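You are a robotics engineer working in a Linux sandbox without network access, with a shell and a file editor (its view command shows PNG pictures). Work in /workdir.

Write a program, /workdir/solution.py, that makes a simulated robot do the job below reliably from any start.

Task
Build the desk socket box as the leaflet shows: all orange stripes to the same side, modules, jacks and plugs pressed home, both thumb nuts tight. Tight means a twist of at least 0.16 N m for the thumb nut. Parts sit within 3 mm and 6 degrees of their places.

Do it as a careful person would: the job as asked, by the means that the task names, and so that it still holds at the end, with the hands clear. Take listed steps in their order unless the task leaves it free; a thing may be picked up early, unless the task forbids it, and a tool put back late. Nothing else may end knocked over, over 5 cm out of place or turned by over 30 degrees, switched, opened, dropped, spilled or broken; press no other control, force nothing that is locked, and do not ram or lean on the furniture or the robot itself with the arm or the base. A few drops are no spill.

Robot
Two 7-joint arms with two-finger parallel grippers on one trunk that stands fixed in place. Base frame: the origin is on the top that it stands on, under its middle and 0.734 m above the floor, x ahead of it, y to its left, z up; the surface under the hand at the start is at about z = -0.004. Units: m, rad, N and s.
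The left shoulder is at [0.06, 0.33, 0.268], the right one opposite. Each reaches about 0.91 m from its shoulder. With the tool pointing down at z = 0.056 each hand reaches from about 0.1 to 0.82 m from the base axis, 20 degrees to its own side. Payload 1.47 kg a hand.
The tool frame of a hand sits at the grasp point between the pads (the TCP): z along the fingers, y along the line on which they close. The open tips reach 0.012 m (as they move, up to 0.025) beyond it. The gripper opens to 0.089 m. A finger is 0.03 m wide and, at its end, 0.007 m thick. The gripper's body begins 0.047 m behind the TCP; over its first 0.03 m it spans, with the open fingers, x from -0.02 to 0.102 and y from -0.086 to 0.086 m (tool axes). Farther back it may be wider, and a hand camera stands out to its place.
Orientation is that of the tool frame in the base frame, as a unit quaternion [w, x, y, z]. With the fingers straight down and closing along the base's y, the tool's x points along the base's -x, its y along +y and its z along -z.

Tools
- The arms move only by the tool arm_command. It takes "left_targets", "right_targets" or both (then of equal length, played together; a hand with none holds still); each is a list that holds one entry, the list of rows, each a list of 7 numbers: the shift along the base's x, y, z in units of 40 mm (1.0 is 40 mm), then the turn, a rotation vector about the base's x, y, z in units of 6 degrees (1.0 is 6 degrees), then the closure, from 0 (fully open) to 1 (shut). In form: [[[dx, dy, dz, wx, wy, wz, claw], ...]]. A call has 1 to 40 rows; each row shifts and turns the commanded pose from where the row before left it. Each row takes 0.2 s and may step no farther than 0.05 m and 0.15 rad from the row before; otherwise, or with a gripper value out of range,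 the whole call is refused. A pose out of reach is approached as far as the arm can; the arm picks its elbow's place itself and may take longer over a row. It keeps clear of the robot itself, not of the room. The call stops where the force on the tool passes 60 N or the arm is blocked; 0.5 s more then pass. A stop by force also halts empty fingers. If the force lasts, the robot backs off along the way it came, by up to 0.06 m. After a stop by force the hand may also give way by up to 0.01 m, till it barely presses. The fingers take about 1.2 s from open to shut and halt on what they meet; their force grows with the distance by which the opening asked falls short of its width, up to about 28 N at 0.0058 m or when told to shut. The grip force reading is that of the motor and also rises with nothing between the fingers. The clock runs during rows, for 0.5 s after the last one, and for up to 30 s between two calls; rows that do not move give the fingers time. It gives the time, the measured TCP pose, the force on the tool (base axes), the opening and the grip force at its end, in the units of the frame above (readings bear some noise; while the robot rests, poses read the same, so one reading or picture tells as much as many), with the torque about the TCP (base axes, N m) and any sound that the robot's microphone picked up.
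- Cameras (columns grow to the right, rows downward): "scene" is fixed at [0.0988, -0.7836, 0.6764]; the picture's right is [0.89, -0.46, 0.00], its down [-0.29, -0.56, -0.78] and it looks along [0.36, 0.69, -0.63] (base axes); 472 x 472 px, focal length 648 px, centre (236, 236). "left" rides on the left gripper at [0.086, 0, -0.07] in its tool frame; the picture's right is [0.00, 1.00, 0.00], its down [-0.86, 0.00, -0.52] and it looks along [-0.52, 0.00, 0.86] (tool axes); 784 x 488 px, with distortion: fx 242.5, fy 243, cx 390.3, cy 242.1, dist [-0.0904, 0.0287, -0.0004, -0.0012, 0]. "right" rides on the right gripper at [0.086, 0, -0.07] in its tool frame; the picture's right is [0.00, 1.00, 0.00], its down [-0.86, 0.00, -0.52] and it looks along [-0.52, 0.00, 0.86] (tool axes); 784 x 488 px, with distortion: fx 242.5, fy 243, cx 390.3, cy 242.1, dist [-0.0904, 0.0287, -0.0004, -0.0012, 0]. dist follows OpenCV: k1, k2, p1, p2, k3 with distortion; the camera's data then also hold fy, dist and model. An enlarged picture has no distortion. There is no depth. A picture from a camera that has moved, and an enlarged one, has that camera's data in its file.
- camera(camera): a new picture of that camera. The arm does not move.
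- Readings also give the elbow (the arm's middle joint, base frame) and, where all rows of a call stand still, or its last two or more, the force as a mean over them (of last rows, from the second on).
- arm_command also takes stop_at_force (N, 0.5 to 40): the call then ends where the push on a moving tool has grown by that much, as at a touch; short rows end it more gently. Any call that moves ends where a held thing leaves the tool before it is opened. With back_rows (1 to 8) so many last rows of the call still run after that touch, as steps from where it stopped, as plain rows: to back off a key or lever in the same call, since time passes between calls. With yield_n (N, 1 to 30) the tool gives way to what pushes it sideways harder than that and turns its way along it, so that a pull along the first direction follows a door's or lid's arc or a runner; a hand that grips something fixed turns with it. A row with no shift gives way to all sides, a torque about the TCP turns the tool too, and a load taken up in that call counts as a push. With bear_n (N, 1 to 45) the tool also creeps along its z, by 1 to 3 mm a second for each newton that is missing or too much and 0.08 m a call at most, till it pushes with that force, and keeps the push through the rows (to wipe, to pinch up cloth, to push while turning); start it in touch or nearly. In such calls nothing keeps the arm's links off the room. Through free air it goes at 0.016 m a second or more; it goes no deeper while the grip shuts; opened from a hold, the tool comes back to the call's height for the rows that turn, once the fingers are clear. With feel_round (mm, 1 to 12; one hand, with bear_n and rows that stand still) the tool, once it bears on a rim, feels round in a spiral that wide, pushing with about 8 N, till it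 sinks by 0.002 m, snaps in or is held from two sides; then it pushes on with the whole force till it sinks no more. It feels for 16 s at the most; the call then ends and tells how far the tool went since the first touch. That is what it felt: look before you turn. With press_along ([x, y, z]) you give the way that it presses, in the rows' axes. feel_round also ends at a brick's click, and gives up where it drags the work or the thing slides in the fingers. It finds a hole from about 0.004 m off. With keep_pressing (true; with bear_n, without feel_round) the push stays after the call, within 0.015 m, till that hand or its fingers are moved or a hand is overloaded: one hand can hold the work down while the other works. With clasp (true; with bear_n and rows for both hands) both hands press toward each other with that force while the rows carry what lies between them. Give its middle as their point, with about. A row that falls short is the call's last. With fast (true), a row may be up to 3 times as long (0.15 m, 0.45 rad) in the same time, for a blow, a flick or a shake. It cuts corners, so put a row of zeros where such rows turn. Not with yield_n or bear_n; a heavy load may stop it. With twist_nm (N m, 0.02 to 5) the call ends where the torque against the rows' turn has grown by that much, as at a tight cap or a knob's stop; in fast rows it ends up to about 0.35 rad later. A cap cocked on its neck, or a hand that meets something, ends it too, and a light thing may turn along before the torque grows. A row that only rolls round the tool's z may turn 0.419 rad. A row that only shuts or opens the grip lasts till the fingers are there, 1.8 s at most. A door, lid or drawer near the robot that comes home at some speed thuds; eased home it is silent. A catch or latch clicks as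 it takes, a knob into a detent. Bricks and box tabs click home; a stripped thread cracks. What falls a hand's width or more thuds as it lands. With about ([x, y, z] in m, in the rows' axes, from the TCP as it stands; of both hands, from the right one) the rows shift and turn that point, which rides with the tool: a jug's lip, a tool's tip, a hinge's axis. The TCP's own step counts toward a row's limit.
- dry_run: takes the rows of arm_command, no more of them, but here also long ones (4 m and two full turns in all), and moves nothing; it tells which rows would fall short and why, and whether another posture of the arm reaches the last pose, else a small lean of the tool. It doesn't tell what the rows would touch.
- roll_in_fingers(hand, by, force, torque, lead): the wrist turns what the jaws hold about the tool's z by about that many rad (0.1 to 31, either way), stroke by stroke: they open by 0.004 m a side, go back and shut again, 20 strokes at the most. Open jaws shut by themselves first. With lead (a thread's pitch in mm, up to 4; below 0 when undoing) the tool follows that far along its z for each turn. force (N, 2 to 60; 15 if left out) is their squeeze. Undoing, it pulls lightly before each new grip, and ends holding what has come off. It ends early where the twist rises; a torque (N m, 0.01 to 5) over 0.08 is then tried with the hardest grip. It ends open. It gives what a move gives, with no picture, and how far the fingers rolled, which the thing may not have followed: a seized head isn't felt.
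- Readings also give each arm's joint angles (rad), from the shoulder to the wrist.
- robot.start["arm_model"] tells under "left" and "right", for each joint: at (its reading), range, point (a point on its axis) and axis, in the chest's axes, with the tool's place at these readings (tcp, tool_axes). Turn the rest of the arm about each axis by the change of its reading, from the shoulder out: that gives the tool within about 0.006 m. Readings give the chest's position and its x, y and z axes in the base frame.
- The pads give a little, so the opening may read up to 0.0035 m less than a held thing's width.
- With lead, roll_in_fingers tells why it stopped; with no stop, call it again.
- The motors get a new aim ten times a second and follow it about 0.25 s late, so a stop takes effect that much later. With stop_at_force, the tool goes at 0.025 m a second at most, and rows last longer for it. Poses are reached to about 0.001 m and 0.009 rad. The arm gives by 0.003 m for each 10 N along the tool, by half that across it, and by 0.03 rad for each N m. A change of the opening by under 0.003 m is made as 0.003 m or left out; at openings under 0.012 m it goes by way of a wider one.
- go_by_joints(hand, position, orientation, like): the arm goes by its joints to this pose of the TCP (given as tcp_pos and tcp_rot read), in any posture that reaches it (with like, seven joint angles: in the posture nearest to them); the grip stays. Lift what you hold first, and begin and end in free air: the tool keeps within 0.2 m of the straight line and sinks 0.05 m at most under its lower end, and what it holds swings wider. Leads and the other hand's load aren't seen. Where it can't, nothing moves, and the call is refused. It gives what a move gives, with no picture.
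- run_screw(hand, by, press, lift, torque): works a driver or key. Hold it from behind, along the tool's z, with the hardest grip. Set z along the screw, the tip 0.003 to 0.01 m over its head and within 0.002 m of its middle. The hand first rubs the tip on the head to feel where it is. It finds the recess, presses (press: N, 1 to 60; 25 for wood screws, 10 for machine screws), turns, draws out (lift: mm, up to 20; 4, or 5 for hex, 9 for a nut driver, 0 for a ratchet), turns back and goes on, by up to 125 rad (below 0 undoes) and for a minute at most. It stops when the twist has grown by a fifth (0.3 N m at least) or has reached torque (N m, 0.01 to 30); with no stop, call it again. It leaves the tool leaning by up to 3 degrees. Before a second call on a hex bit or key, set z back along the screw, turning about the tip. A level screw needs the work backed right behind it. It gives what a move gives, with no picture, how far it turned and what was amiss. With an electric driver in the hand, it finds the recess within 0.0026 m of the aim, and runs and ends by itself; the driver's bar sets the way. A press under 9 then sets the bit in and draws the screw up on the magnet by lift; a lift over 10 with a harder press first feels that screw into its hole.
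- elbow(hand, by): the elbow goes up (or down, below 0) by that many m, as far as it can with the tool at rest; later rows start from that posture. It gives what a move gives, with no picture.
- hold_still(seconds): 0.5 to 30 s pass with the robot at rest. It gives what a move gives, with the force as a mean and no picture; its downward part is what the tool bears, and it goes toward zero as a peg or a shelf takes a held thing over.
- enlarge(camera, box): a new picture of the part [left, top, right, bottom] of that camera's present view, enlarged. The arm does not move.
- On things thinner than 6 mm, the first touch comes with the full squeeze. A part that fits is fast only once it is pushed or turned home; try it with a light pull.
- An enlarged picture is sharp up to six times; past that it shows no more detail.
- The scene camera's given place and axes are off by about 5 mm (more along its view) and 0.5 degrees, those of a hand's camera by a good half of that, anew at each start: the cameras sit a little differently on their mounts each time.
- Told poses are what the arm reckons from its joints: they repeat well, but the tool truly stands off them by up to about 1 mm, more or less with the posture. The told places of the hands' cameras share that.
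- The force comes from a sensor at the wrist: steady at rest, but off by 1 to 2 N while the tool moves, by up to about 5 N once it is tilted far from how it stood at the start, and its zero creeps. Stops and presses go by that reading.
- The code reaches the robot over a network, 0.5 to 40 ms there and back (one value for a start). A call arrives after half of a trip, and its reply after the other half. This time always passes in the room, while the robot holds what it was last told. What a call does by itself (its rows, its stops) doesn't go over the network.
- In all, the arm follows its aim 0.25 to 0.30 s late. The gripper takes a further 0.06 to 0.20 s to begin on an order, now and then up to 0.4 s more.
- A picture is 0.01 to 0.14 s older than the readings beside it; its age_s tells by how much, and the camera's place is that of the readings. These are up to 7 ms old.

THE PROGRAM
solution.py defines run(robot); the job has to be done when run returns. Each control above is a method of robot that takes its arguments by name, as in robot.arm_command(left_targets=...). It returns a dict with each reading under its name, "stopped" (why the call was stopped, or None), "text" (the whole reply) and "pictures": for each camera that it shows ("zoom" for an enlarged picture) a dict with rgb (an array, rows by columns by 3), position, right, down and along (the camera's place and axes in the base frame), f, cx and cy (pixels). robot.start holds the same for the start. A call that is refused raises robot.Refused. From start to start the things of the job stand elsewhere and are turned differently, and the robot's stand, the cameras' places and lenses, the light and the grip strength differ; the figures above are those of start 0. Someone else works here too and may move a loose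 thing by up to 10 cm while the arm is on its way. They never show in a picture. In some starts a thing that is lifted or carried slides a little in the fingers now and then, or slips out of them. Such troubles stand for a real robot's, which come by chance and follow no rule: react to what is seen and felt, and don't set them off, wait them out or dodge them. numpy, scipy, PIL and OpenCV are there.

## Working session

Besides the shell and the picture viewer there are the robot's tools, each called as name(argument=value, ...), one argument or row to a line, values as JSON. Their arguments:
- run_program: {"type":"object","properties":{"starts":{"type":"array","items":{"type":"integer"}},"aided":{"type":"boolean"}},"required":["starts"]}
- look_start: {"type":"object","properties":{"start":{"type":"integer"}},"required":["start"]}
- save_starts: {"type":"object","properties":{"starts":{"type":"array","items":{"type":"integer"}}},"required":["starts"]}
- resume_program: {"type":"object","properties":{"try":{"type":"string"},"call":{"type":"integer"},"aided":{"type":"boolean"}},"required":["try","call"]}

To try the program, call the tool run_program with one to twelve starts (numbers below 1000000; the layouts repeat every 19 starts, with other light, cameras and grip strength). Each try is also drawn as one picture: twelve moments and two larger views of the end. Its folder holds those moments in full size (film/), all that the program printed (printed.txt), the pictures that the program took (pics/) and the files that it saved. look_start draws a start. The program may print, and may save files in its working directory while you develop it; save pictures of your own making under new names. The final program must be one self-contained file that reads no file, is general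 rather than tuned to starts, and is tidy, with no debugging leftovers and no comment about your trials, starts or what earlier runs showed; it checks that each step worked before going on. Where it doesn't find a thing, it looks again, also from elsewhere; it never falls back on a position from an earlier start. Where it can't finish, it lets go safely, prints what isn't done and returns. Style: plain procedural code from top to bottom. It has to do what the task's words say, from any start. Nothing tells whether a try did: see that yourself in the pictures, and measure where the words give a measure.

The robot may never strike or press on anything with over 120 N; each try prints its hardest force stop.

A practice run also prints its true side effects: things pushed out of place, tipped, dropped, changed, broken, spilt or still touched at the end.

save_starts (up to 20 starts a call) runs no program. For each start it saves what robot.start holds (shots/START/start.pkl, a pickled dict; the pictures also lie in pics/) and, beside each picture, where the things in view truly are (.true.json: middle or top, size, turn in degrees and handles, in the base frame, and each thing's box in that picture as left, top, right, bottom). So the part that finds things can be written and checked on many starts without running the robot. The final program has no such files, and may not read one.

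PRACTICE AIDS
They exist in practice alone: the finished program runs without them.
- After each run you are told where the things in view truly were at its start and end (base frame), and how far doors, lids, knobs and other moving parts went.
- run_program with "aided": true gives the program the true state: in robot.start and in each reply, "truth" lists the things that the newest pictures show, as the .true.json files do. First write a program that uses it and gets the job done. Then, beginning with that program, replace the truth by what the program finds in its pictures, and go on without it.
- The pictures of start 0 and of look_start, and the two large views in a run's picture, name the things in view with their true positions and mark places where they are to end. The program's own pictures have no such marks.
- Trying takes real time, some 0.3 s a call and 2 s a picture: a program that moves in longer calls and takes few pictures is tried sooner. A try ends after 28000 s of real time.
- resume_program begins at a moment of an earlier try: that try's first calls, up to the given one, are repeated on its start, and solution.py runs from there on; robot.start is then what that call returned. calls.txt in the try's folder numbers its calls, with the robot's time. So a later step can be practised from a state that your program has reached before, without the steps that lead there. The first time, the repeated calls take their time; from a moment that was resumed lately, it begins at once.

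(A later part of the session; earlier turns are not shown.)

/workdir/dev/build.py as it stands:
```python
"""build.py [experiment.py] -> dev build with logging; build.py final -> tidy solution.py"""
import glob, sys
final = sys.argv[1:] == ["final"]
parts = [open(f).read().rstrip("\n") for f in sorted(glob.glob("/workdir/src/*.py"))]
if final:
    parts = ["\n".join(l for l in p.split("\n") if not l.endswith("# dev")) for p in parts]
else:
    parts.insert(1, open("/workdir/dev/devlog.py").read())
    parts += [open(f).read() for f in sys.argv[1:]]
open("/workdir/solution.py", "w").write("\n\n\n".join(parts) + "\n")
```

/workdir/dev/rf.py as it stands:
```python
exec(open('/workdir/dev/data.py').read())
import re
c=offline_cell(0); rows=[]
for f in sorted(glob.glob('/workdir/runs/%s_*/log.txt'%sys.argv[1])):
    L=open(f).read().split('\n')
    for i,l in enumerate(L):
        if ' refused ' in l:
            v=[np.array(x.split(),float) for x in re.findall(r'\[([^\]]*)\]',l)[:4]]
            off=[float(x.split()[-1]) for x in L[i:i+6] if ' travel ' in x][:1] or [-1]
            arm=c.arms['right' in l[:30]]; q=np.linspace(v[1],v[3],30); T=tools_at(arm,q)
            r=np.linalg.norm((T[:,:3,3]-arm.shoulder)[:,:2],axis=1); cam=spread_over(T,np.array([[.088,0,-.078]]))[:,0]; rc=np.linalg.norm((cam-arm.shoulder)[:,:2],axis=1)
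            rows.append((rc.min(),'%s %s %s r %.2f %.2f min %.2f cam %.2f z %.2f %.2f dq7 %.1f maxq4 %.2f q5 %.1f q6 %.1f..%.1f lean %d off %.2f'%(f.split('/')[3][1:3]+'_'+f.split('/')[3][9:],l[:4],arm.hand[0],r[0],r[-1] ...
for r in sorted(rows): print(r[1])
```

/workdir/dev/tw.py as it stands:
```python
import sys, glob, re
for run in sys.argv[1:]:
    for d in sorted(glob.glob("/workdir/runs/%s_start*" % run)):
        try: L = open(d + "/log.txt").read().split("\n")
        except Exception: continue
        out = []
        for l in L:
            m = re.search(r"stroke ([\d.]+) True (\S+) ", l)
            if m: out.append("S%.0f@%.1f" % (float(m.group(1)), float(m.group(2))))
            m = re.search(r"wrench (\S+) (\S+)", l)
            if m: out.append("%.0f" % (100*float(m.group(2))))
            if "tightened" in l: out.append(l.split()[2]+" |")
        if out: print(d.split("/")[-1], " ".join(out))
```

run_program(
  starts=[111,112,113,114,115,116,117,118,119,120,121,129],
)

```text
start 111: the program ran to its end; ended at 1622 s after 984 calls; force stops 0; side effects: none; picture: runs/046_start111/film.png
truly, at the start (base frame, m): socket housing middle [0.315, -0.078, 0.026], turned -75.0 degrees; end cap middle [0.399, -0.468, 0.019], turned -53.0 degrees; end cap middle [0.368, -0.372, 0.019], turned -30.0 degrees; switch module middle [0.391, 0.407, 0.017], turned -44.0 degrees; socket module middle [0.484, 0.208, 0.015], turned 82.0 degrees; socket module middle [0.105, -0.073, 0.015], turned -143.0 degrees; charging module middle [0.395, 0.075, 0.015], turned -64.0 degrees; data module middle [0.159, 0.138, 0.015], turned 69.0 degrees; phone module middle [0.176, -0.017, 0.015], turned -16.0 degrees; network jack middle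 [0.14, -0.254, 0.007], turned -47.0 degrees; network jack middle [0.237, 0.241, 0.007], turned 162.0 degrees; network jack middle [0.422, -0.151, 0.007], turned 165.0 degrees; network jack middle [0.349, 0.245, 0.007], turned -24.0 degrees; tablet charger middle [0.175, -0.139, 0.012], turned 102.0 degrees; power adaptor middle [0.304, -0.555, 0.014], turned 71.0 degrees; stick light middle [0.493, -0.405, 0.038], turned -77.0 degrees
truly, at the end (base frame, m): socket housing middle [0.319, -0.072, 0.026], turned -76.0 degrees; end cap middle [0.281, 0.09, 0.025], turned 104.0 degrees; end cap middle [0.359, -0.234, 0.025], turned -77.0 degrees; switch module middle [0.291, 0.044, 0.039], turned -76.0 degrees; socket module middle [0.303, -0.002, 0.037], turned -76.0 degrees; socket module middle [0.314, -0.049, 0.037], turned -76.0 degrees; charging module middle [0.325, -0.096, 0.037], turned -76.0 degrees; data module middle [0.336, -0.142, 0.037], turned -76.0 degrees; phone module middle [0.348, -0.189, 0.037], turned -76.0 degrees; network jack middle [0.336, -0.132, 0.05], turned 104.0 degrees; network jack middle [0.341, -0.152, 0.05], turned -76.0 degrees; network jack middle [0.347, -0.178, 0.05], turned -76.0 degrees; network jack middle [0.352, -0.199, 0.05], turned 104.0 degrees; tablet charger middle [0.305, -0.002, 0.065], turned 104.0 degrees; power adaptor middle [0.316, -0.048, 0.069], turned 104.0 degrees; stick light middle [0.333, -0.093, 0.067], turned -76.0 degrees
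At the end cap: the end cap needs another grasp
At the charger: can't see how the charger sits in the fingers
At the charger: the charger slipped out of the fingers
At the charger: the charger slipped out of the fingers
The socket box is built.

start 112: the program ran to its end; ended at 1586 s after 1008 calls; force stops 1, the hardest at 60 N; side effects: none; picture: runs/046_start112/film.png
truly, at the start (base frame, m): socket housing middle [0.299, 0.056, 0.019], turned -102.0 degrees; end cap middle [0.205, 0.187, 0.012], turned -103.0 degrees; end cap middle [0.26, -0.191, 0.012], turned -113.0 degrees; switch module middle [0.494, 0.351, 0.009], turned -108.0 degrees; socket module middle [0.115, 0.179, 0.008], turned 141.0 degrees; socket module middle [0.399, 0.369, 0.008], turned -24.0 degrees; charging module middle [0.192, 0.419, 0.008], turned -87.0 degrees; data module middle [0.457, 0.478, 0.008], turned 61.0 degrees; phone module middle [0.438, 0.2, 0.008], turned -8.0 degrees; network jack middle [0.382, 0.291, 0.0], turned -127.0 degrees; network jack middle [0.348, 0.394, 0.0], turned -63.0 degrees; network jack middle [0.384, -0.085, 0.0], turned 8.0 degrees; network jack middle [0.569, 0.27, 0.0], turned 166.0 degrees; power adaptor middle [0.413, -0.344, 0.007], turned -176.0 degrees; stick light middle [0.315, -0.302, 0.03], turned -104.0 degrees; thumb nut middle [0.213, 0.039, -0.001], turned 27.0 degrees
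truly, at the end (base frame, m): socket housing middle [0.295, 0.054, 0.019], turned -103.0 degrees; end cap middle [0.334, 0.217, 0.018], turned 76.0 degrees; end cap middle [0.257, -0.108, 0.018], turned -104.0 degrees; switch module middle [0.323, 0.171, 0.031], turned -103.0 degrees; socket module middle [0.301, 0.078, 0.03], turned -103.0 degrees; charging module middle [0.29, 0.031, 0.03], turned -103.0 degrees; data module middle [0.279, -0.016, 0.03], turned -103.0 degrees; phone module middle [0.268, -0.062, 0.03], turned -103.0 degrees; network jack middle [0.283, -0.006, 0.043], turned -103.0 degrees; network jack middle [0.278, -0.026, 0.043], turned 77.0 degrees; network jack middle [0.272, -0.053, 0.043], turned 78.0 degrees; network jack middle [0.267, -0.073, 0.043], turned 77.0 degrees; power adaptor middle [0.303, 0.077, 0.061], turned -103.0 degrees; stick light middle [0.298, 0.029, 0.06], turned 77.0 degrees; thumb nut middle [0.332, 0.209, 0.045], turned -45.0 degrees; thumb nut middle [0.259, -0.1, 0.045], turned 98.0 degrees
At the green jack: the green jack slipped out of the fingers
At the green jack: the green jack needs another grasp
At the adaptor: the adaptor slipped out of the fingers
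The socket box is built.

start 113: the program ran to its end; ended at 1630 s after 967 calls; force stops 1, the hardest at 60 N; side effects: none; picture: runs/046_start113/film.png
truly, at the start (base frame, m): socket housing middle [0.357, -0.16, 0.022], turned -87.0 degrees; end cap middle [0.265, -0.466, 0.015], turned -25.0 degrees; end cap middle [0.258, -0.242, 0.015], turned -68.0 degrees; switch module middle [0.344, 0.243, 0.012], turned 17.0 degrees; socket module middle [0.479, -0.103, 0.011], turned 57.0 degrees; socket module middle [0.301, 0.157, 0.011], turned -76.0 degrees; charging module middle [0.243, 0.242, 0.011], turned 165.0 degrees; data module middle [0.436, 0.407, 0.011], turned 58.0 degrees; phone module middle [0.138, 0.078, 0.011], turned -168.0 degrees; network jack middle [0.462, 0.1, 0.003], turned 110.0 degrees; network jack middle [0.48, 0.214, 0.003], turned 87.0 degrees; network jack middle [0.466, -0.002, 0.003], turned 171.0 degrees; network jack middle [0.225, -0.107, 0.003], turned -150.0 degrees; tablet charger middle [0.662, -0.398, 0.008], turned -133.0 degrees; power adaptor middle [0.463, -0.163, 0.01], turned 28.0 degrees; stick light middle [0.501, -0.466, 0.033], turned -83.0 degrees
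truly, at the end (base frame, m): socket housing middle [0.357, -0.16, 0.022], turned -88.0 degrees; end cap middle [0.363, -0.326, 0.021], turned -88.0 degrees; end cap middle [0.35, 0.007, 0.021], turned 92.0 degrees; switch module middle [0.352, -0.04, 0.034], turned -88.0 degrees; socket module middle [0.354, -0.088, 0.033], turned -88.0 degrees; socket module middle [0.356, -0.136, 0.033], turned -88.0 degrees; charging module middle [0.358, -0.184, 0.033], turned -88.0 degrees; data module middle [0.359, -0.232, 0.033], turned -88.0 degrees; phone module middle [0.361, -0.28, 0.033], turned -88.0 degrees; network jack middle [0.361, -0.221, 0.046], turned 92.0 degrees; network jack middle [0.362, -0.242, 0.046], turned 92.0 degrees; network jack middle [0.363, -0.269, 0.046], turned 92.0 degrees; network jack middle [0.364, -0.29, 0.046], turned -88.0 degrees; tablet charger middle [0.356, -0.088, 0.06], turned -88.0 degrees; power adaptor middle [0.358, -0.136, 0.064], turned 92.0 degrees; stick light middle [0.366, -0.183, 0.063], turned -88.0 degrees
The socket box is built.

start 114: the program ran to its end; ended at 1607 s after 975 calls; force stops 0; side effects: none; picture: runs/046_start114/film.png
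truly, at the start (base frame, m): socket housing middle [0.222, -0.149, 0.023], turned -180.0 degrees; end cap middle [0.263, -0.271, 0.016], turned -37.0 degrees; end cap middle [0.339, -0.355, 0.016], turned -75.0 degrees; switch module middle [0.415, 0.382, 0.014], turned -27.0 degrees; socket module middle [0.306, -0.054, 0.012], turned 153.0 degrees; socket module middle [0.376, 0.233, 0.012], turned -103.0 degrees; charging module middle [0.319, 0.301, 0.012], turned 0.0 degrees; data module middle [0.181, 0.298, 0.012], turned 69.0 degrees; phone module middle [0.376, 0.042, 0.012], turned 166.0 degrees; network jack middle [0.275, 0.09, 0.004], turned 135.0 degrees; network jack middle [0.401, 0.297, 0.004], turned -26.0 degrees; network jack middle [0.586, -0.327, 0.004], turned -118.0 degrees; network jack middle [0.439, -0.149, 0.004], turned 30.0 degrees; tablet charger middle [0.456, -0.203, 0.009], turned 84.0 degrees; power adaptor middle [0.383, -0.042, 0.011], turned 16.0 degrees; stick light middle [0.43, -0.43, 0.035], turned -98.0 degrees
truly, at the end (base frame, m): socket housing middle [0.297, -0.13, 0.023], turned 162.0 degrees; end cap middle [0.138, -0.078, 0.022], turned 161.0 degrees; end cap middle [0.456, -0.18, 0.022], turned -18.0 degrees; switch module middle [0.411, -0.166, 0.036], turned 162.0 degrees; socket module middle [0.365, -0.152, 0.034], turned 162.0 degrees; socket module middle [0.319, -0.137, 0.034], turned 162.0 degrees; charging module middle [0.274, -0.122, 0.034], turned 162.0 degrees; data module middle [0.228, -0.108, 0.034], turned 162.0 degrees; phone module middle [0.182, -0.093, 0.034], turned 162.0 degrees; network jack middle [0.237, -0.113, 0.047], turned 162.0 degrees; network jack middle [0.217, -0.106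, 0.047], turned 162.0 degrees; network jack middle [0.192, -0.098, 0.047], turned 163.0 degrees; network jack middle [0.172, -0.092, 0.047], turned -18.0 degrees; tablet charger middle [0.365, -0.154, 0.062], turned -18.0 degrees; power adaptor middle [0.319, -0.139, 0.066], turned -18.0 degrees; stick light middle [0.272, -0.13, 0.064], turned -18.0 degrees
At the thumb nut: the fingers missed the thumb nut
The socket box is built.

start 115: the program ran to its end; ended at 1749 s after 1032 calls; force stops 0; side effects: none; picture: runs/046_start115/film.png
truly, at the start (base frame, m): socket housing middle [0.335, -0.025, 0.026], turned -101.0 degrees; end cap middle [0.086, -0.188, 0.019], turned -5.0 degrees; end cap middle [0.161, -0.197, 0.019], turned -3.0 degrees; switch module middle [0.293, 0.284, 0.017], turned 110.0 degrees; socket module middle [0.204, 0.065, 0.015], turned -52.0 degrees; socket module middle [0.372, 0.437, 0.015], turned -97.0 degrees; charging module middle [0.556, 0.492, 0.015], turned 1.0 degrees; data module middle [0.368, 0.245, 0.015], turned 2.0 degrees; phone module middle [0.455, 0.218, 0.015], turned -120.0 degrees; network jack middle [0.597, 0.283, 0.007], turned 143.0 degrees; network jack middle [0.503, 0.375, 0.007], turned 51.0 degrees; network jack middle [0.125, 0.004, 0.007], turned -27.0 degrees; network jack middle [0.503, 0.138, 0.007], turned -63.0 degrees; tablet charger middle [0.429, -0.076, 0.012], turned -165.0 degrees; power adaptor middle [0.277, -0.294, 0.014], turned 64.0 degrees; stick light middle [0.384, -0.334, 0.038], turned -92.0 degrees
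truly, at the end (base frame, m): socket housing middle [0.334, -0.025, 0.026], turned -101.0 degrees; end cap middle [0.304, -0.188, 0.025], turned -101.0 degrees; end cap middle [0.366, 0.139, 0.025], turned 79.0 degrees; switch module middle [0.356, 0.093, 0.039], turned -101.0 degrees; socket module middle [0.348, 0.046, 0.037], turned -101.0 degrees; socket module middle [0.339, -0.001, 0.037], turned -101.0 degrees; charging module middle [0.33, -0.048, 0.037], turned -101.0 degrees; data module middle [0.321, -0.095, 0.037], turned -101.0 degrees; phone module middle [0.312, -0.142, 0.037], turned -101.0 degrees; network jack middle [0.325, -0.085, 0.05], turned 79.0 degrees; network jack middle [0.321, -0.106, 0.05], turned -100.0 degrees; network jack middle [0.316, -0.132, 0.05], turned -101.0 degrees; network jack middle [0.312, -0.153, 0.05], turned 79.0 degrees; tablet charger middle [0.349, 0.046, 0.065], turned 79.0 degrees; power adaptor middle [0.341, -0.001, 0.069], turned 79.0 degrees; stick light middle [0.338, -0.049, 0.067], turned 79.0 degrees
At the yellow jack: the yellow jack isn't where it was
At the green jack: the green jack slipped out of the fingers
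At the thumb nut: the thumb nut slipped out of the fingers
At the thumb nut: the thumb nut slipped out of the fingers
At the adaptor: the adaptor isn't home
The socket box is built.

start 116: the program ran to its end; ended at 1541 s after 935 calls; force stops 1, the hardest at 62 N; side effects: none; picture: runs/046_start116/film.png
truly, at the start (base frame, m): socket housing middle [0.328, -0.137, 0.018], turned -91.0 degrees; end cap middle [0.352, -0.448, 0.011], turned 10.0 degrees; end cap middle [0.238, -0.452, 0.011], turned 74.0 degrees; switch module middle [0.582, 0.188, 0.009], turned 153.0 degrees; socket module middle [0.425, -0.214, 0.007], turned -104.0 degrees; socket module middle [0.38, 0.114, 0.007], turned 114.0 degrees; charging module middle [0.159, 0.193, 0.007], turned -56.0 degrees; data module middle [0.192, 0.06, 0.007], turned -180.0 degrees; phone module middle [0.271, 0.273, 0.007], turned -134.0 degrees; network jack middle [0.38, 0.191, 0.0], turned -111.0 degrees; network jack middle [0.294, 0.183, 0.0], turned -156.0 degrees; network jack middle [0.434, 0.05, 0.0], turned -127.0 degrees; network jack middle [0.399, -0.016, 0.0], turned -90.0 degrees; tablet charger middle [0.448, -0.073, 0.004], turned -80.0 degrees; power adaptor middle [0.187, -0.164, 0.006], turned 113.0 degrees; stick light middle [0.503, -0.487, 0.03], turned -66.0 degrees
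truly, at the end (base frame, m): socket housing middle [0.319, -0.141, 0.018], turned -94.0 degrees; end cap middle [0.33, 0.025, 0.017], turned 85.0 degrees; end cap middle [0.307, -0.308, 0.017], turned -93.0 degrees; switch module middle [0.327, -0.021, 0.031], turned -94.0 degrees; socket module middle [0.324, -0.069, 0.029], turned -94.0 degrees; socket module middle [0.32, -0.117, 0.029], turned -94.0 degrees; charging module middle [0.317, -0.165, 0.029], turned -94.0 degrees; data module middle [0.314, -0.213, 0.029], turned -94.0 degrees; phone module middle [0.31, -0.261, 0.029], turned -94.0 degrees; network jack middle [0.316, -0.203, 0.042], turned -94.0 degrees; network jack middle [0.315, -0.224, 0.042], turned 86.0 degrees; network jack middle [0.313, -0.251, 0.042], turned -94.0 degrees; network jack middle [0.312, -0.271, 0.042], turned 87.0 degrees; tablet charger middle [0.326, -0.07, 0.057], turned -94.0 degrees; power adaptor middle [0.322, -0.118, 0.061], turned -94.0 degrees; stick light middle [0.325, -0.165, 0.059], turned 86.0 degrees
At the switch module: the switch module isn't where it was
At the red jack: the right arm didn't arrive: None
The socket box is built.

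start 117: the program ran to its end; ended at 1645 s after 972 calls; force stops 1, the hardest at 60 N; side effects: none; picture: runs/046_start117/film.png
truly, at the start (base frame, m): socket housing middle [0.325, 0.111, 0.021], turned -103.0 degrees; end cap middle [0.288, -0.308, 0.014], turned -79.0 degrees; switch module middle [0.357, 0.688, 0.012], turned 175.0 degrees; socket module middle [0.185, 0.373, 0.01], turned 103.0 degrees; socket module middle [0.453, 0.357, 0.01], turned 134.0 degrees; charging module middle [0.433, 0.138, 0.01], turned 126.0 degrees; data module middle [0.29, 0.613, 0.01], turned -120.0 degrees; phone module middle [0.227, 0.248, 0.01], turned 132.0 degrees; network jack middle [0.401, 0.431, 0.002], turned -14.0 degrees; network jack middle [0.29, 0.465, 0.002], turned -28.0 degrees; network jack middle [0.428, -0.18, 0.002], turned -179.0 degrees; network jack middle [0.483, 0.202, 0.002], turned 155.0 degrees; tablet charger middle [0.214, -0.254, 0.007], turned -3.0 degrees; stick light middle [0.347, -0.208, 0.033], turned -106.0 degrees; thumb nut middle [0.291, -0.151, 0.001], turned 157.0 degrees; leaflet middle [0.611, 0.089, 0.127], turned -104.0 degrees
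truly, at the end (base frame, m): socket housing middle [0.325, 0.12, 0.021], turned -104.0 degrees; end cap middle [0.284, -0.042, 0.02], turned -105.0 degrees; end cap middle [0.367, 0.281, 0.02], turned 75.0 degrees; switch module middle [0.355, 0.236, 0.034], turned -104.0 degrees; socket module middle [0.343, 0.189, 0.032], turned -104.0 degrees; socket module middle [0.331, 0.143, 0.032], turned -104.0 degrees; charging module middle [0.319, 0.097, 0.032], turned -105.0 degrees; data module middle [0.307, 0.05, 0.032], turned -105.0 degrees; phone module middle [0.295, 0.003, 0.032], turned -105.0 degrees; network jack middle [0.311, 0.059, 0.045], turned -105.0 degrees; network jack middle [0.306, 0.039, 0.045], turned -104.0 degrees; network jack middle [0.299, 0.013, 0.045], turned -104.0 degrees; network jack middle [0.294, -0.007, 0.045], turned 75.0 degrees; tablet charger middle [0.345, 0.189, 0.06], turned -104.0 degrees; power adaptor middle [0.333, 0.142, 0.064], turned -104.0 degrees; stick light middle [0.326, 0.095, 0.062], turned 75.0 degrees
At the end cap: found no clear way for the right arm
At the end cap: found no clear way for the right arm
At the end cap: the end cap needs another grasp
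The socket box is built.

start 118: the program ran to its end; ended at 1500 s after 940 calls; force stops 0; side effects: none; picture: runs/046_start118/film.png
truly, at the start (base frame, m): socket housing middle [0.362, 0.027, 0.025], turned -100.0 degrees; end cap middle [0.21, -0.07, 0.018], turned 156.0 degrees; end cap middle [0.253, -0.337, 0.018], turned -56.0 degrees; switch module middle [0.437, 0.26, 0.016], turned 150.0 degrees; socket module middle [0.651, 0.37, 0.014], turned 136.0 degrees; socket module middle [0.201, 0.392, 0.014], turned 115.0 degrees; charging module middle [0.249, 0.109, 0.014], turned -88.0 degrees; data module middle [0.576, 0.288, 0.014], turned 23.0 degrees; phone module middle [0.335, 0.447, 0.014], turned 121.0 degrees; network jack middle [0.428, 0.36, 0.007], turned 136.0 degrees; network jack middle [0.357, 0.332, 0.007], turned -5.0 degrees; network jack middle [0.424, -0.08, 0.007], turned 162.0 degrees; network jack middle [0.471, -0.029, 0.007], turned -7.0 degrees; tablet charger middle [0.191, -0.227, 0.011], turned -17.0 degrees; power adaptor middle [0.446, -0.133, 0.013], turned 154.0 degrees; stick light middle [0.405, -0.364, 0.037], turned -102.0 degrees
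truly, at the end (base frame, m): socket housing middle [0.369, 0.03, 0.025], turned -99.0 degrees; end cap middle [0.341, -0.134, 0.024], turned -99.0 degrees; end cap middle [0.396, 0.194, 0.024], turned 82.0 degrees; switch module middle [0.388, 0.148, 0.038], turned -100.0 degrees; socket module middle [0.381, 0.101, 0.036], turned -99.0 degrees; socket module middle [0.373, 0.053, 0.036], turned -99.0 degrees; charging module middle [0.365, 0.006, 0.036], turned -100.0 degrees; data module middle [0.357, -0.041, 0.036], turned -99.0 degrees; phone module middle [0.349, -0.089, 0.036], turned -99.0 degrees; network jack middle [0.361, -0.031, 0.049], turned -99.0 degrees; network jack middle [0.357, -0.052, 0.049], turned -99.0 degrees; network jack middle [0.353, -0.079, 0.049], turned -99.0 degrees; network jack middle [0.349, -0.099, 0.049], turned 81.0 degrees; tablet charger middle [0.382, 0.1, 0.064], turned -99.0 degrees; power adaptor middle [0.375, 0.053, 0.068], turned 81.0 degrees; stick light middle [0.373, 0.005, 0.066], turned -100.0 degrees
At the end cap: the end cap slipped out of the fingers
The socket box is built.

start 119: the program ran to its end; ended at 1752 s after 1028 calls; force stops 0; side effects: none; picture: runs/046_start119/film.png
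truly, at the start (base frame, m): socket housing middle [0.283, -0.27, 0.023], turned -104.0 degrees; end cap middle [0.435, -0.677, 0.016], turned 21.0 degrees; end cap middle [0.21, -0.699, 0.016], turned -84.0 degrees; switch module middle [0.34, -0.024, 0.014], turned 1.0 degrees; socket module middle [0.43, -0.04, 0.012], turned -151.0 degrees; socket module middle [0.54, 0.054, 0.012], turned 75.0 degrees; charging module middle [0.175, -0.096, 0.012], turned 152.0 degrees; data module middle [0.199, 0.176, 0.012], turned 157.0 degrees; phone module middle [0.328, 0.13, 0.012], turned -153.0 degrees; network jack middle [0.207, -0.257, 0.004], turned 53.0 degrees; network jack middle [0.455, 0.048, 0.004], turned 170.0 degrees; network jack middle [0.25, -0.036, 0.004], turned -74.0 degrees; network jack middle [0.387, -0.277, 0.004], turned 53.0 degrees; tablet charger middle [0.197, -0.528, 0.009], turned -149.0 degrees; power adaptor middle [0.064, -0.544, 0.011], turned -61.0 degrees; stick light middle [0.317, -0.57, 0.035], turned -114.0 degrees
truly, at the end (base frame, m): socket housing middle [0.318, -0.204, 0.023], turned -86.0 degrees; end cap middle [0.306, -0.038, 0.022], turned 94.0 degrees; end cap middle [0.331, -0.37, 0.022], turned -86.0 degrees; switch module middle [0.31, -0.084, 0.036], turned -86.0 degrees; socket module middle [0.313, -0.132, 0.034], turned -86.0 degrees; socket module middle [0.317, -0.18, 0.034], turned -86.0 degrees; charging module middle [0.32, -0.228, 0.034], turned -86.0 degrees; data module middle [0.324, -0.275, 0.034], turned -86.0 degrees; phone module middle [0.327, -0.323, 0.034], turned -86.0 degrees; network jack middle [0.325, -0.265, 0.047], turned -86.0 degrees; network jack middle [0.327, -0.286, 0.047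], turned -86.0 degrees; network jack middle [0.328, -0.313, 0.047], turned -86.0 degrees; network jack middle [0.33, -0.334, 0.047], turned -85.0 degrees; tablet charger middle [0.315, -0.132, 0.062], turned -86.0 degrees; power adaptor middle [0.319, -0.18, 0.066], turned -86.0 degrees; stick light middle [0.328, -0.227, 0.064], turned 94.0 degrees
The socket box is built.

start 120: the program ran to its end; ended at 1677 s after 1014 calls; force stops 0; side effects: none; picture: runs/046_start120/film.png
truly, at the start (base frame, m): socket housing middle [0.296, -0.101, 0.02], turned 83.0 degrees; end cap middle [0.534, -0.407, 0.013], turned 4.0 degrees; end cap middle [0.303, -0.362, 0.013], turned 33.0 degrees; switch module middle [0.32, 0.28, 0.011], turned -5.0 degrees; socket module middle [0.3, 0.348, 0.009], turned 83.0 degrees; socket module middle [0.395, 0.18, 0.009], turned 141.0 degrees; charging module middle [0.404, 0.004, 0.009], turned 60.0 degrees; data module middle [0.629, 0.207, 0.009], turned -121.0 degrees; phone module middle [0.472, 0.097, 0.009], turned -80.0 degrees; network jack middle [0.195, 0.185, 0.002], turned -91.0 degrees; network jack middle [0.482, 0.229, 0.002], turned 98.0 degrees; network jack middle [0.168, -0.018, 0.002], turned 79.0 degrees; network jack middle [0.161, 0.078, 0.002], turned 57.0 degrees; tablet charger middle [0.208, -0.403, 0.006], turned 94.0 degrees; power adaptor middle [0.432, -0.096, 0.008], turned -58.0 degrees; stick light middle [0.394, -0.423, 0.032], turned -100.0 degrees
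truly, at the end (base frame, m): socket housing middle [0.307, -0.084, 0.02], turned 86.0 degrees; end cap middle [0.317, 0.083, 0.019], turned 86.0 degrees; end cap middle [0.295, -0.25, 0.019], turned -93.0 degrees; switch module middle [0.299, -0.203, 0.033], turned 86.0 degrees; socket module middle [0.302, -0.156, 0.032], turned 86.0 degrees; socket module middle [0.305, -0.108, 0.032], turned 86.0 degrees; charging module middle [0.308, -0.06, 0.032], turned 86.0 degrees; data module middle [0.311, -0.012, 0.032], turned 86.0 degrees; phone module middle [0.315, 0.036, 0.032], turned 86.0 degrees; network jack middle [0.309, -0.022, 0.045], turned 86.0 degrees; network jack middle [0.31, -0.001, 0.045], turned -94.0 degrees; network jack middle [0.312, 0.026, 0.045], turned -94.0 degrees; network jack middle [0.313, 0.047, 0.045], turned 86.0 degrees; tablet charger middle [0.3, -0.155, 0.059], turned -94.0 degrees; power adaptor middle [0.303, -0.107, 0.063], turned -94.0 degrees; stick light middle [0.3, -0.059, 0.061], turned -94.0 degrees
At the white socket module: the white socket module slipped out of the fingers
At the purple jack: found no clear way for the left arm
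At the adaptor: the adaptor slipped out of the fingers
The socket box is built.

start 121: the program ran to its end; ended at 1604 s after 993 calls; force stops 0; side effects: none; picture: runs/046_start121/film.png
truly, at the start (base frame, m): socket housing middle [0.265, -0.114, 0.019], turned -96.0 degrees; end cap middle [0.227, -0.369, 0.012], turned -34.0 degrees; end cap middle [0.107, -0.12, 0.012], turned 166.0 degrees; switch module middle [0.499, 0.305, 0.01], turned -25.0 degrees; socket module middle [0.405, 0.024, 0.008], turned -52.0 degrees; socket module middle [0.104, -0.009, 0.008], turned -12.0 degrees; charging module middle [0.37, 0.219, 0.008], turned 110.0 degrees; data module middle [0.513, 0.154, 0.008], turned 6.0 degrees; phone module middle [0.237, 0.254, 0.008], turned 115.0 degrees; network jack middle [0.452, 0.126, 0.001], turned 7.0 degrees; network jack middle [0.155, -0.167, 0.001], turned -46.0 degrees; network jack middle [0.399, -0.102, 0.001], turned -130.0 degrees; network jack middle [0.397, -0.159, 0.001], turned 154.0 degrees; tablet charger middle [0.342, -0.275, 0.005], turned -80.0 degrees; power adaptor middle [0.237, -0.585, 0.007], turned -115.0 degrees; stick light middle [0.322, -0.494, 0.031], turned -105.0 degrees
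truly, at the end (base frame, m): socket housing middle [0.299, -0.038, 0.019], turned -96.0 degrees; end cap middle [0.283, -0.204, 0.018], turned -96.0 degrees; end cap middle [0.315, 0.128, 0.018], turned 85.0 degrees; switch module middle [0.311, 0.081, 0.032], turned -96.0 degrees; socket module middle [0.306, 0.033, 0.031], turned -96.0 degrees; socket module middle [0.301, -0.014, 0.031], turned -95.0 degrees; charging module middle [0.296, -0.062, 0.031], turned -96.0 degrees; data module middle [0.292, -0.11, 0.031], turned -96.0 degrees; phone module middle [0.287, -0.158, 0.031], turned -96.0 degrees; network jack middle [0.295, -0.1, 0.044], turned -95.0 degrees; network jack middle [0.293, -0.121, 0.044], turned 85.0 degrees; network jack middle [0.29, -0.147, 0.044], turned 84.0 degrees; network jack middle [0.288, -0.168, 0.044], turned -96.0 degrees; tablet charger middle [0.308, 0.033, 0.058], turned 84.0 degrees; power adaptor middle [0.303, -0.015, 0.062], turned 85.0 degrees; stick light middle [0.304, -0.063, 0.06], turned 84.0 degrees
At the yellow jack: the fingers missed the yellow jack
At the end cap: the end cap needs another grasp
The socket box is built.

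start 129: the program ran to its end; ended at 1548 s after 941 calls; force stops 0; side effects: none; picture: runs/046_start129/film.png
truly, at the start (base frame, m): socket housing middle [0.354, -0.03, 0.021], turned 102.0 degrees; end cap middle [0.362, -0.341, 0.014], turned -162.0 degrees; end cap middle [0.554, -0.332, 0.014], turned 18.0 degrees; switch module middle [0.429, 0.494, 0.012], turned 172.0 degrees; socket module middle [0.359, 0.293, 0.01], turned -157.0 degrees; socket module middle [0.441, 0.0, 0.01], turned 119.0 degrees; charging module middle [0.445, 0.111, 0.01], turned -66.0 degrees; data module middle [0.541, 0.286, 0.01], turned 59.0 degrees; phone module middle [0.227, 0.327, 0.01], turned 86.0 degrees; network jack middle [0.359, 0.221, 0.003], turned 30.0 degrees; network jack middle [0.153, 0.195, 0.003], turned 101.0 degrees; network jack middle [0.492, -0.064, 0.003], turned 46.0 degrees; network jack middle [0.481, 0.223, 0.003], turned 139.0 degrees; tablet charger middle [0.199, -0.309, 0.007], turned -19.0 degrees; power adaptor middle [0.261, -0.514, 0.009], turned 25.0 degrees; stick light middle [0.489, -0.381, 0.033], turned -83.0 degrees
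truly, at the end (base frame, m): socket housing middle [0.359, -0.037, 0.021], turned 99.0 degrees; end cap middle [0.386, -0.202, 0.02], turned -79.0 degrees; end cap middle [0.333, 0.127, 0.02], turned 99.0 degrees; switch module middle [0.378, -0.156, 0.034], turned 99.0 degrees; socket module middle [0.37, -0.108, 0.032], turned 99.0 degrees; socket module middle [0.363, -0.061, 0.032], turned 99.0 degrees; charging module middle [0.355, -0.013, 0.032], turned 99.0 degrees; data module middle [0.347, 0.034, 0.032], turned 99.0 degrees; phone module middle [0.34, 0.081, 0.032], turned 99.0 degrees; network jack middle [0.347, 0.023, 0.045], turned -81.0 degrees; network jack middle [0.344, 0.044, 0.045], turned -81.0 degrees; network jack middle [0.339, 0.071, 0.045], turned 99.0 degrees; network jack middle [0.336, 0.091, 0.045], turned 99.0 degrees; tablet charger middle [0.368, -0.109, 0.06], turned -81.0 degrees; power adaptor middle [0.361, -0.061, 0.064], turned 99.0 degrees; stick light middle [0.347, -0.014, 0.062], turned -81.0 degrees
At the phone module: the phone module isn't where it was
The socket box is built.
```

```bash
cd /workdir && cp -r src src_046; grep -c "leant" runs/046_*/log.txt | grep -v ":0"; grep -h "by rows" runs/046_*/log.txt | cut -c1-110; python3 dev/rf.py 046 | awk '{print $NF}' | tr '\n' ' '; echo; python3 dev/tw.py 046 | tail -14 | cut -c1-200; for s in 111 112 115 118 120; do grep -B4 "SETBACK.*slipped" runs/046_start$s/log.txt | grep -v picture | cut -c1-140 | sed "s/^/$s /"; done
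```

```text
0.06 0.03 0.03 0.03 0.04 0.04 0.03 0.07 0.04 0.01 0.03 0.04 0.08 0.08 0.06 0.03 0.01 0.03 0.02 0.01 0.05 0.01 0.09 0.02 0.02 
046_start111 S188@0.5 10 20 24 28 True | S60@0.3 11 21 25 24 33 True |
046_start112 S180@0.4 17 16 13 16 13 8 4 -4 10 18 20 28 True | S22@0.2 19 15 10 7 7 3 -4 7 21 24 32 True |
046_start113 S180@0.4 17 22 30 True | S60@0.2 19 19 20 15 14 11 7 5 19 24 24 36 True |
046_start114 S180@0.6 12 20 20 21 35 True | S52@0.3 13 10 1 13 25 29 True |
046_start115 S195@0.4 4 5 3 2 -0 12 20 23 31 True | S8@-0.2 -4 0 15 19 28 True |
046_start116 S180@0.6 32 True | S52@0.3 8 6 3 22 33 True |
046_start117 S180@0.6 40 True | S60@0.3 5 15 17 27 True |
046_start118 S180@0.6 23 25 22 38 True | S52@0.1 25 30 True |
046_start119 S180@0.1 23 20 31 True | S15@0.3 13 21 26 True |
046_start120 S188@0.5 14 20 29 True | S8@0.2 10 16 28 True |
046_start121 S195@0.5 11 8 7 4 -4 15 16 21 25 33 True | S60@0.1 18 10 12 10 5 3 -3 14 11 21 23 35 True |
046_start129 S180@0.6 13 27 True | S60@-0.4 28 True |
111 1351.9 gripped charger 35.9 of 36.0 off [-0.514  0.029  0.399] [ 0.287 -0.181 -0.135] [ 0.1 -0.4  0.9] 28.2
111 1353.3 load charger 0.2287 [-0.151 -0.034 -0.045] [-0.002 -0.058 -0.006] or 0.3906 [-2.385  1.07  -2.65 ] -9.9672
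111 1353.3 SETBACK can't see how the charger sits in the fingers 
111 1355.0 SETBACK the charger slipped out of the fingers
111 --
111 1398.5 inspect charger -> charger 0.8172 0.8172 0.8172 [ 0.44  -0.194  0.18 ] [-0.101 -0.116  0.022]
111 1404.0 gripped charger 35.9 of 36.0 off [-0.347 -0.383 -0.13 ] [-0.06   0.018  0.134] [0.1 0.3 0.8] 28.0
111 1405.3   >> stopped in row 4 (left hand): the held thing left the tool; the commanded pose is now the measured one
111 1405.3 SETBACK the charger slipped out of the fingers 
111 --
111 1421.1 inspect charger -> charger 0.7605 0.7605 0.7605 [-0.161  0.176 -0.236] [0.023 0.171 0.119]
111 1427.1 gripped charger 35.9 of 36.0 off [0.136 0.593 0.572] [ 0.216  0.136 -0.214] [0.1 0.1 0.1] 27.9
111 1428.5   >> stopped in row 4 (left hand): the held thing left the tool; the commanded pose is now the measured one
111 1428.5 SETBACK the charger slipped out of the fingers 
112  472.7 load green jack 0.7304 [-0.114  0.05  -0.131] [ 0.018 -0.134  0.008] or 0.9994 [-0.86   0.028  3.295] 8.9901
112  472.7 SLID
112  476.7   >> stopped (left hand): the held thing left the tool; the commanded pose is now the measured one
112  476.7 SETBACK the green jack slipped out of the fingers 
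112 --
112 1451.5 inspect adaptor -> adaptor 0.7588 0.7588 0.7588 [0.189 0.965 0.477] [ 0.054 -0.005 -0.081]
112 1457.5 gripped adaptor 40.0 of 40.0 off [-0.416 -0.158  0.168] [-0.221 -0.308 -0.044] [1.4 0.4 2. ] 28.3
112 1459.0   >> stopped in row 4 (right hand): the held thing left the tool; the commanded pose is now the measured one
112 1459.0 SETBACK the adaptor slipped out of the fingers 
115  528.6 SLID
115  528.6   blob white [692. 356.] charger 0.0135
115  533.4   >> stopped in row 15 (left hand): the held thing left the tool; the commanded pose is now the measured one
115  533.4 SETBACK the green jack slipped out of the fingers 
115 --
115 1115.9 load thumb nut 0.6437 [-0.009 -0.049  0.028] [ 0.029  0.06  -0.012] or 0.78 [-0.92  -0.14   1.072] -0.6109
115 1119.7 travel right 2 level 0.1275 planned [-0.497 -0.198  0.     2.632  0.693  0.647  1.432] off 0.0041
115 1120.6   >> stopped in row 2 (right hand): the held thing left the tool; the commanded pose is now the measured one
115 1120.6 SETBACK the thumb nut slipped out of the fingers 
115 --
115 1134.3 inspect thumb nut -> thumb nut 0.9374 0.9374 0.9374 [ 0.031  0.051 -0.013] [-0.464  0.084 -0.115]
115 1139.8 gripped thumb nut 23.6 of 24.2 off [0.011 0.153 0.388] [0.123 0.239 0.119] [ 0.4 -0.1  0.3] 28.3
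115 1141.2   >> stopped in row 4 (right hand): the held thing left the tool; the commanded pose is now the measured one
115 1141.2 SETBACK the thumb nut slipped out of the fingers 
118  726.8 inspect end cap -> end cap 1.0 1.0 1.0 [-0.03  -0.007  0.142] [0.034 0.069 0.033]
118  732.8 gripped end cap 66.0 of 65.8 off [-0.316 -0.052  0.041] [-0.138  0.08  -0.028] [-0.6 -0.3  0.4] 27.4
118  734.5   >> stopped in row 4 (left hand): the held thing left the tool; the commanded pose is now the measured one
118  734.5 SETBACK the end cap slipped out of the fingers 
120  156.5 gripped white socket module 44.8 of 45.0 off [ 0.369 -0.032 -0.074] [-0.373 -0.011 -0.378] [-0.1 -0.1  0.7] 27.1
120  157.9 load white socket module 0.9039 [0.344 0.    0.251] [ 0.077 -0.051 -0.048] or 0.9051 [0.402 0.042 0.221] 0.0323
120  159.8   >> stopped (left hand): the held thing left the tool; the commanded pose is now the measured one
120  159.8 SETBACK the white socket module slipped out of the fingers 
120 --
120 1523.3 inspect adaptor -> adaptor 0.6221 0.6221 0.6221 [-0.11  -0.381  0.196] [-0.653 -0.18   0.244]
120 1530.0 gripped adaptor 40.1 of 40.0 off [0.495 0.605 0.61 ] [ 0.01  -0.04   0.142] [-1.5 -1.8  1.2] 27.7
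120 1531.6   >> stopped in row 4 (right hand): the held thing left the tool; the commanded pose is now the measured one
120 1531.6 SETBACK the adaptor slipped out of the fingers 
```

```bash
cd /workdir && dev/T 046_start111 1335 1490 150 | grep -E "plan|inspect|gripped|load|put down|SETBACK" | cut -c1-150; dev/T 046_start115 1560 1680 150 | grep -E "adaptor|press|insert|felt|pushed|heard|SETBACK" | cut -c1-130 | tail -32
```

```text
1336.4 plan charger 7.56 direct 9.97 here 0.68 there 0.12
1345.6 inspect charger -> charger 0.74 0.74 0.74 [0.08 -0.10 0.12] [-0.37 0.18 0.03] {p146,147}
1351.9 gripped charger 35.9 of 36.0 off [-0.51 0.02 0.39] [0.28 -0.18 -0.13] [0.1 -0.4 0.9] 28.2
1353.3 load charger 0.22 [-0.15 -0.03 -0.04] [-0.00 -0.05 -0.00] or 0.39 [-2.38 1.07 -2.65] -9.96 {p148}
1353.3 SETBACK can't see how the charger sits in the fingers
1355.0 SETBACK the charger slipped out of the fingers
1357.6 plan charger 7.55 direct 10.80 here 0.58 there 0.12 {p149}
1372.4 inspect charger -> charger 0.78 0.78 0.78 [-0.12 -0.06 -0.06] [-0.13 0.02 0.03] {p150,151}
1378.8 gripped charger 35.9 of 36.0 off [0.36 0.06 0.66] [-0.23 0.30 0.26] [0.4 -0.3 0.] 27.9
1380.2 load charger 0.98 [0.12 -0.00 0.35] [0.04 0.01 -0.01] or 1.0 [-0.64 -0.00 1.11] -0.53 {p152}
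1385.1 load charger 1.0 [-0.04 0.01 0.06] [0.04 -0.08 -0.01] or 1.0 [-0.27 0.01 0.29] -0.27 {p153}
1389.5 put down charger 0.16 [1.1 -0.3 0.3]
1392.6 plan charger 4.80 direct 4.80 here 0.20 there 0.12
1398.5 inspect charger -> charger 0.81 0.81 0.81 [0.44 -0.19 0.18] [-0.10 -0.11 0.02] {p155,156}
1404.0 gripped charger 35.9 of 36.0 off [-0.34 -0.38 -0.13] [-0.06 0.01 0.13] [0.1 0.3 0.8] 28.0
1405.3 SETBACK the charger slipped out of the fingers
1411.0 plan charger 7.00 direct 11.55 here 0.20 there 0.12 {p157}
1421.1 inspect charger -> charger 0.76 0.76 0.76 [-0.16 0.17 -0.23] [0.02 0.17 0.11] {p158,159}
1427.1 gripped charger 35.9 of 36.0 off [0.13 0.59 0.57] [0.21 0.13 -0.21] [0.1 0.1 0.1] 27.9
1428.5 SETBACK the charger slipped out of the fingers
1432.5 plan adaptor 5.50 direct 5.50 here 0.17 there 0.09 {p160}
1444.2 inspect adaptor -> adaptor 0.81 0.81 0.81 [0.34 -0.07 0.19] [0.11 -0.02 -0.11] {p161,162}
1450.0 gripped adaptor 40.0 of 40.0 off [0.25 0.76 0.31] [0.24 0.11 -0.01] [-0.5 0.6 1.3] 28.3
1451.3 load adaptor 0.87 [0.19 -0.01 0.20] [-0.03 -0.18 -0.] or 0.93 [0.18 0.03 0.83] 0.86 {p163}
1456.7 load adaptor 0.47 [-0.00 -0.00 0.11] [-0.01 -0.10 0.00] or 0.84 [-1.69 0.00 2.97] 0.34 {p164}
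1458.2 load adaptor 0.84 [0.00 0.00 -0.02] [0.01 -0.01 -0.00] or 0.84 [-0.11 0.03 0.10] -0.08 {p166}
1483.6 plan stick light 0.34 direct 0.34 here 0.17 there 0.16
1487.3 inspect stick light -> stick light 0.85 0.85 0.85 [0.10 -0.56 0.94] [-0.02 -0.01 0.15] {p168,169}
1570.7 felt [-3.87 -0.63 6.99] [1. -0.9 0.8]
1581.8 press touch [-0.16 0.24 -6.62] [-0.1 0.2 -0.4]
1582.7 SETBACK the adaptor isn't home
1608.1 ===== adaptor
1608.1 plan adaptor 9.41 direct inf here 0.09 there 0.09
1623.1 inspect adaptor -> adaptor 0.83 0.83 0.83 [0.05 0.58 0.39] [-0.73 0.13 -0.11] {p168,169}
1629.5 gripped adaptor 30.0 of 30.0 off [-0.31 0.31 0.54] [0.16 -0.01 0.09] [0.4 -1.5 -0.8] 27.8
1630.8 load adaptor 0.95 [0.34 0.06 0.24] [0.33 -0.13 -0.10] or 1.0 [0.44 -0.01 0.54] 0.83 {p170}
1639.2 load adaptor 0.85 [0.01 -0.03 0.09] [-0.07 0.01 -0.02] or 0.81 [-0.04 -0.00 0.31] 0.52 {p171}
1643.4 put down adaptor 0.39 [0.4 -1.4 -1.]
1645.8 plan adaptor 4.59 direct 4.59 here 0.27 there 0.09
1653.5 inspect adaptor -> adaptor 0.87 0.87 0.87 [0.25 -0.37 -0.10] [-0.37 -0.11 -0.05] {p173,174}
1659.4 gripped adaptor 30.0 of 30.0 off [0.14 -0.16 0.11] [0.14 0.28 -0.02] [0.8 -1.2 -0.6] 27.4
1660.8 load adaptor 1.0 [0.47 -0.01 0.39] [0.07 -0.39 -0.02] or 0.85 [-0.44 0.00 3.12] 1.87 {p175}
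1665.6 load adaptor 0.84 [0.00 -0.00 0.15] [0.03 -0.06 -0.00] or 0.92 [-0.87 -0.07 1.05] -0.02 {p176}
1670.5 inserted [1.05 -0.30 14.86] [-0.8 -0.8 1.7]
1672.2 pushed [0.74 -0.20 7.85] [-2. -0.2 5.2]
```

```bash
cd /workdir && dev/T 046_start115 1520 1584 170 | cut -c1-170 | tail -22
```

```text
1520.0 inspect adaptor -> adaptor 0.85 0.85 0.85 [0.36 -0.18 0.11] [-0.00 -0.04 0.02] {p161,162}
1524.9 gripped adaptor 40.0 of 40.0 off [0.02 0.77 -0.37] [0.08 0.01 -0.14] [-0.5 0.2 -0.1] 28.2
1526.2 load adaptor 0.65 [0.15 0.01 0.10] [-0.02 -0.06 0.00] or 0.73 [0.55 0.06 2.53] 5.22 {p163}
1531.7 load adaptor 0.56 [0.02 0.00 -0.01] [-0.04 -0.02 0.] or 0.77 [1.37 0.04 2.77] 6.94 {p164}
1531.7 seat seen 0.89 [0.44 -0.32 0.57] -0.11 {p165}
1533.5 lined up [0.11 -0.77 23.15] [-0.02 -0.08 0.40] lean 55.13
1535.5 >> stopped in row 7 TOUCH
1535.5 inserted [0.52 0.52 20.43] [0.6 -0.5 1.5]
1537.0 >> stopped in row 5 TOUCH
1537.0 pushed [0.09 0.70 20.39] [0.3 -0.8 2.4]
1554.0 >> the right tool went since the first touch: [-0.00, 0.00, -0.00]
1554.0 felt [-2.11 1.33 18.64] [0.5 -1.8 12.2]
1570.7 >> the right tool went since the first touch: [0.00, -0.00, -0.01]
1570.7 felt [-3.87 -0.63 6.99] [1. -0.9 0.8]
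1581.8 press touch [-0.16 0.24 -6.62] [-0.1 0.2 -0.4]
1582.7 SETBACK the adaptor isn't home
```

```bash
cd /workdir && python3 dev/build.py dev/e_drop.py; df -h . | tail -1
```

```text
/dev/vda        252G   14G   68G  17% /
```

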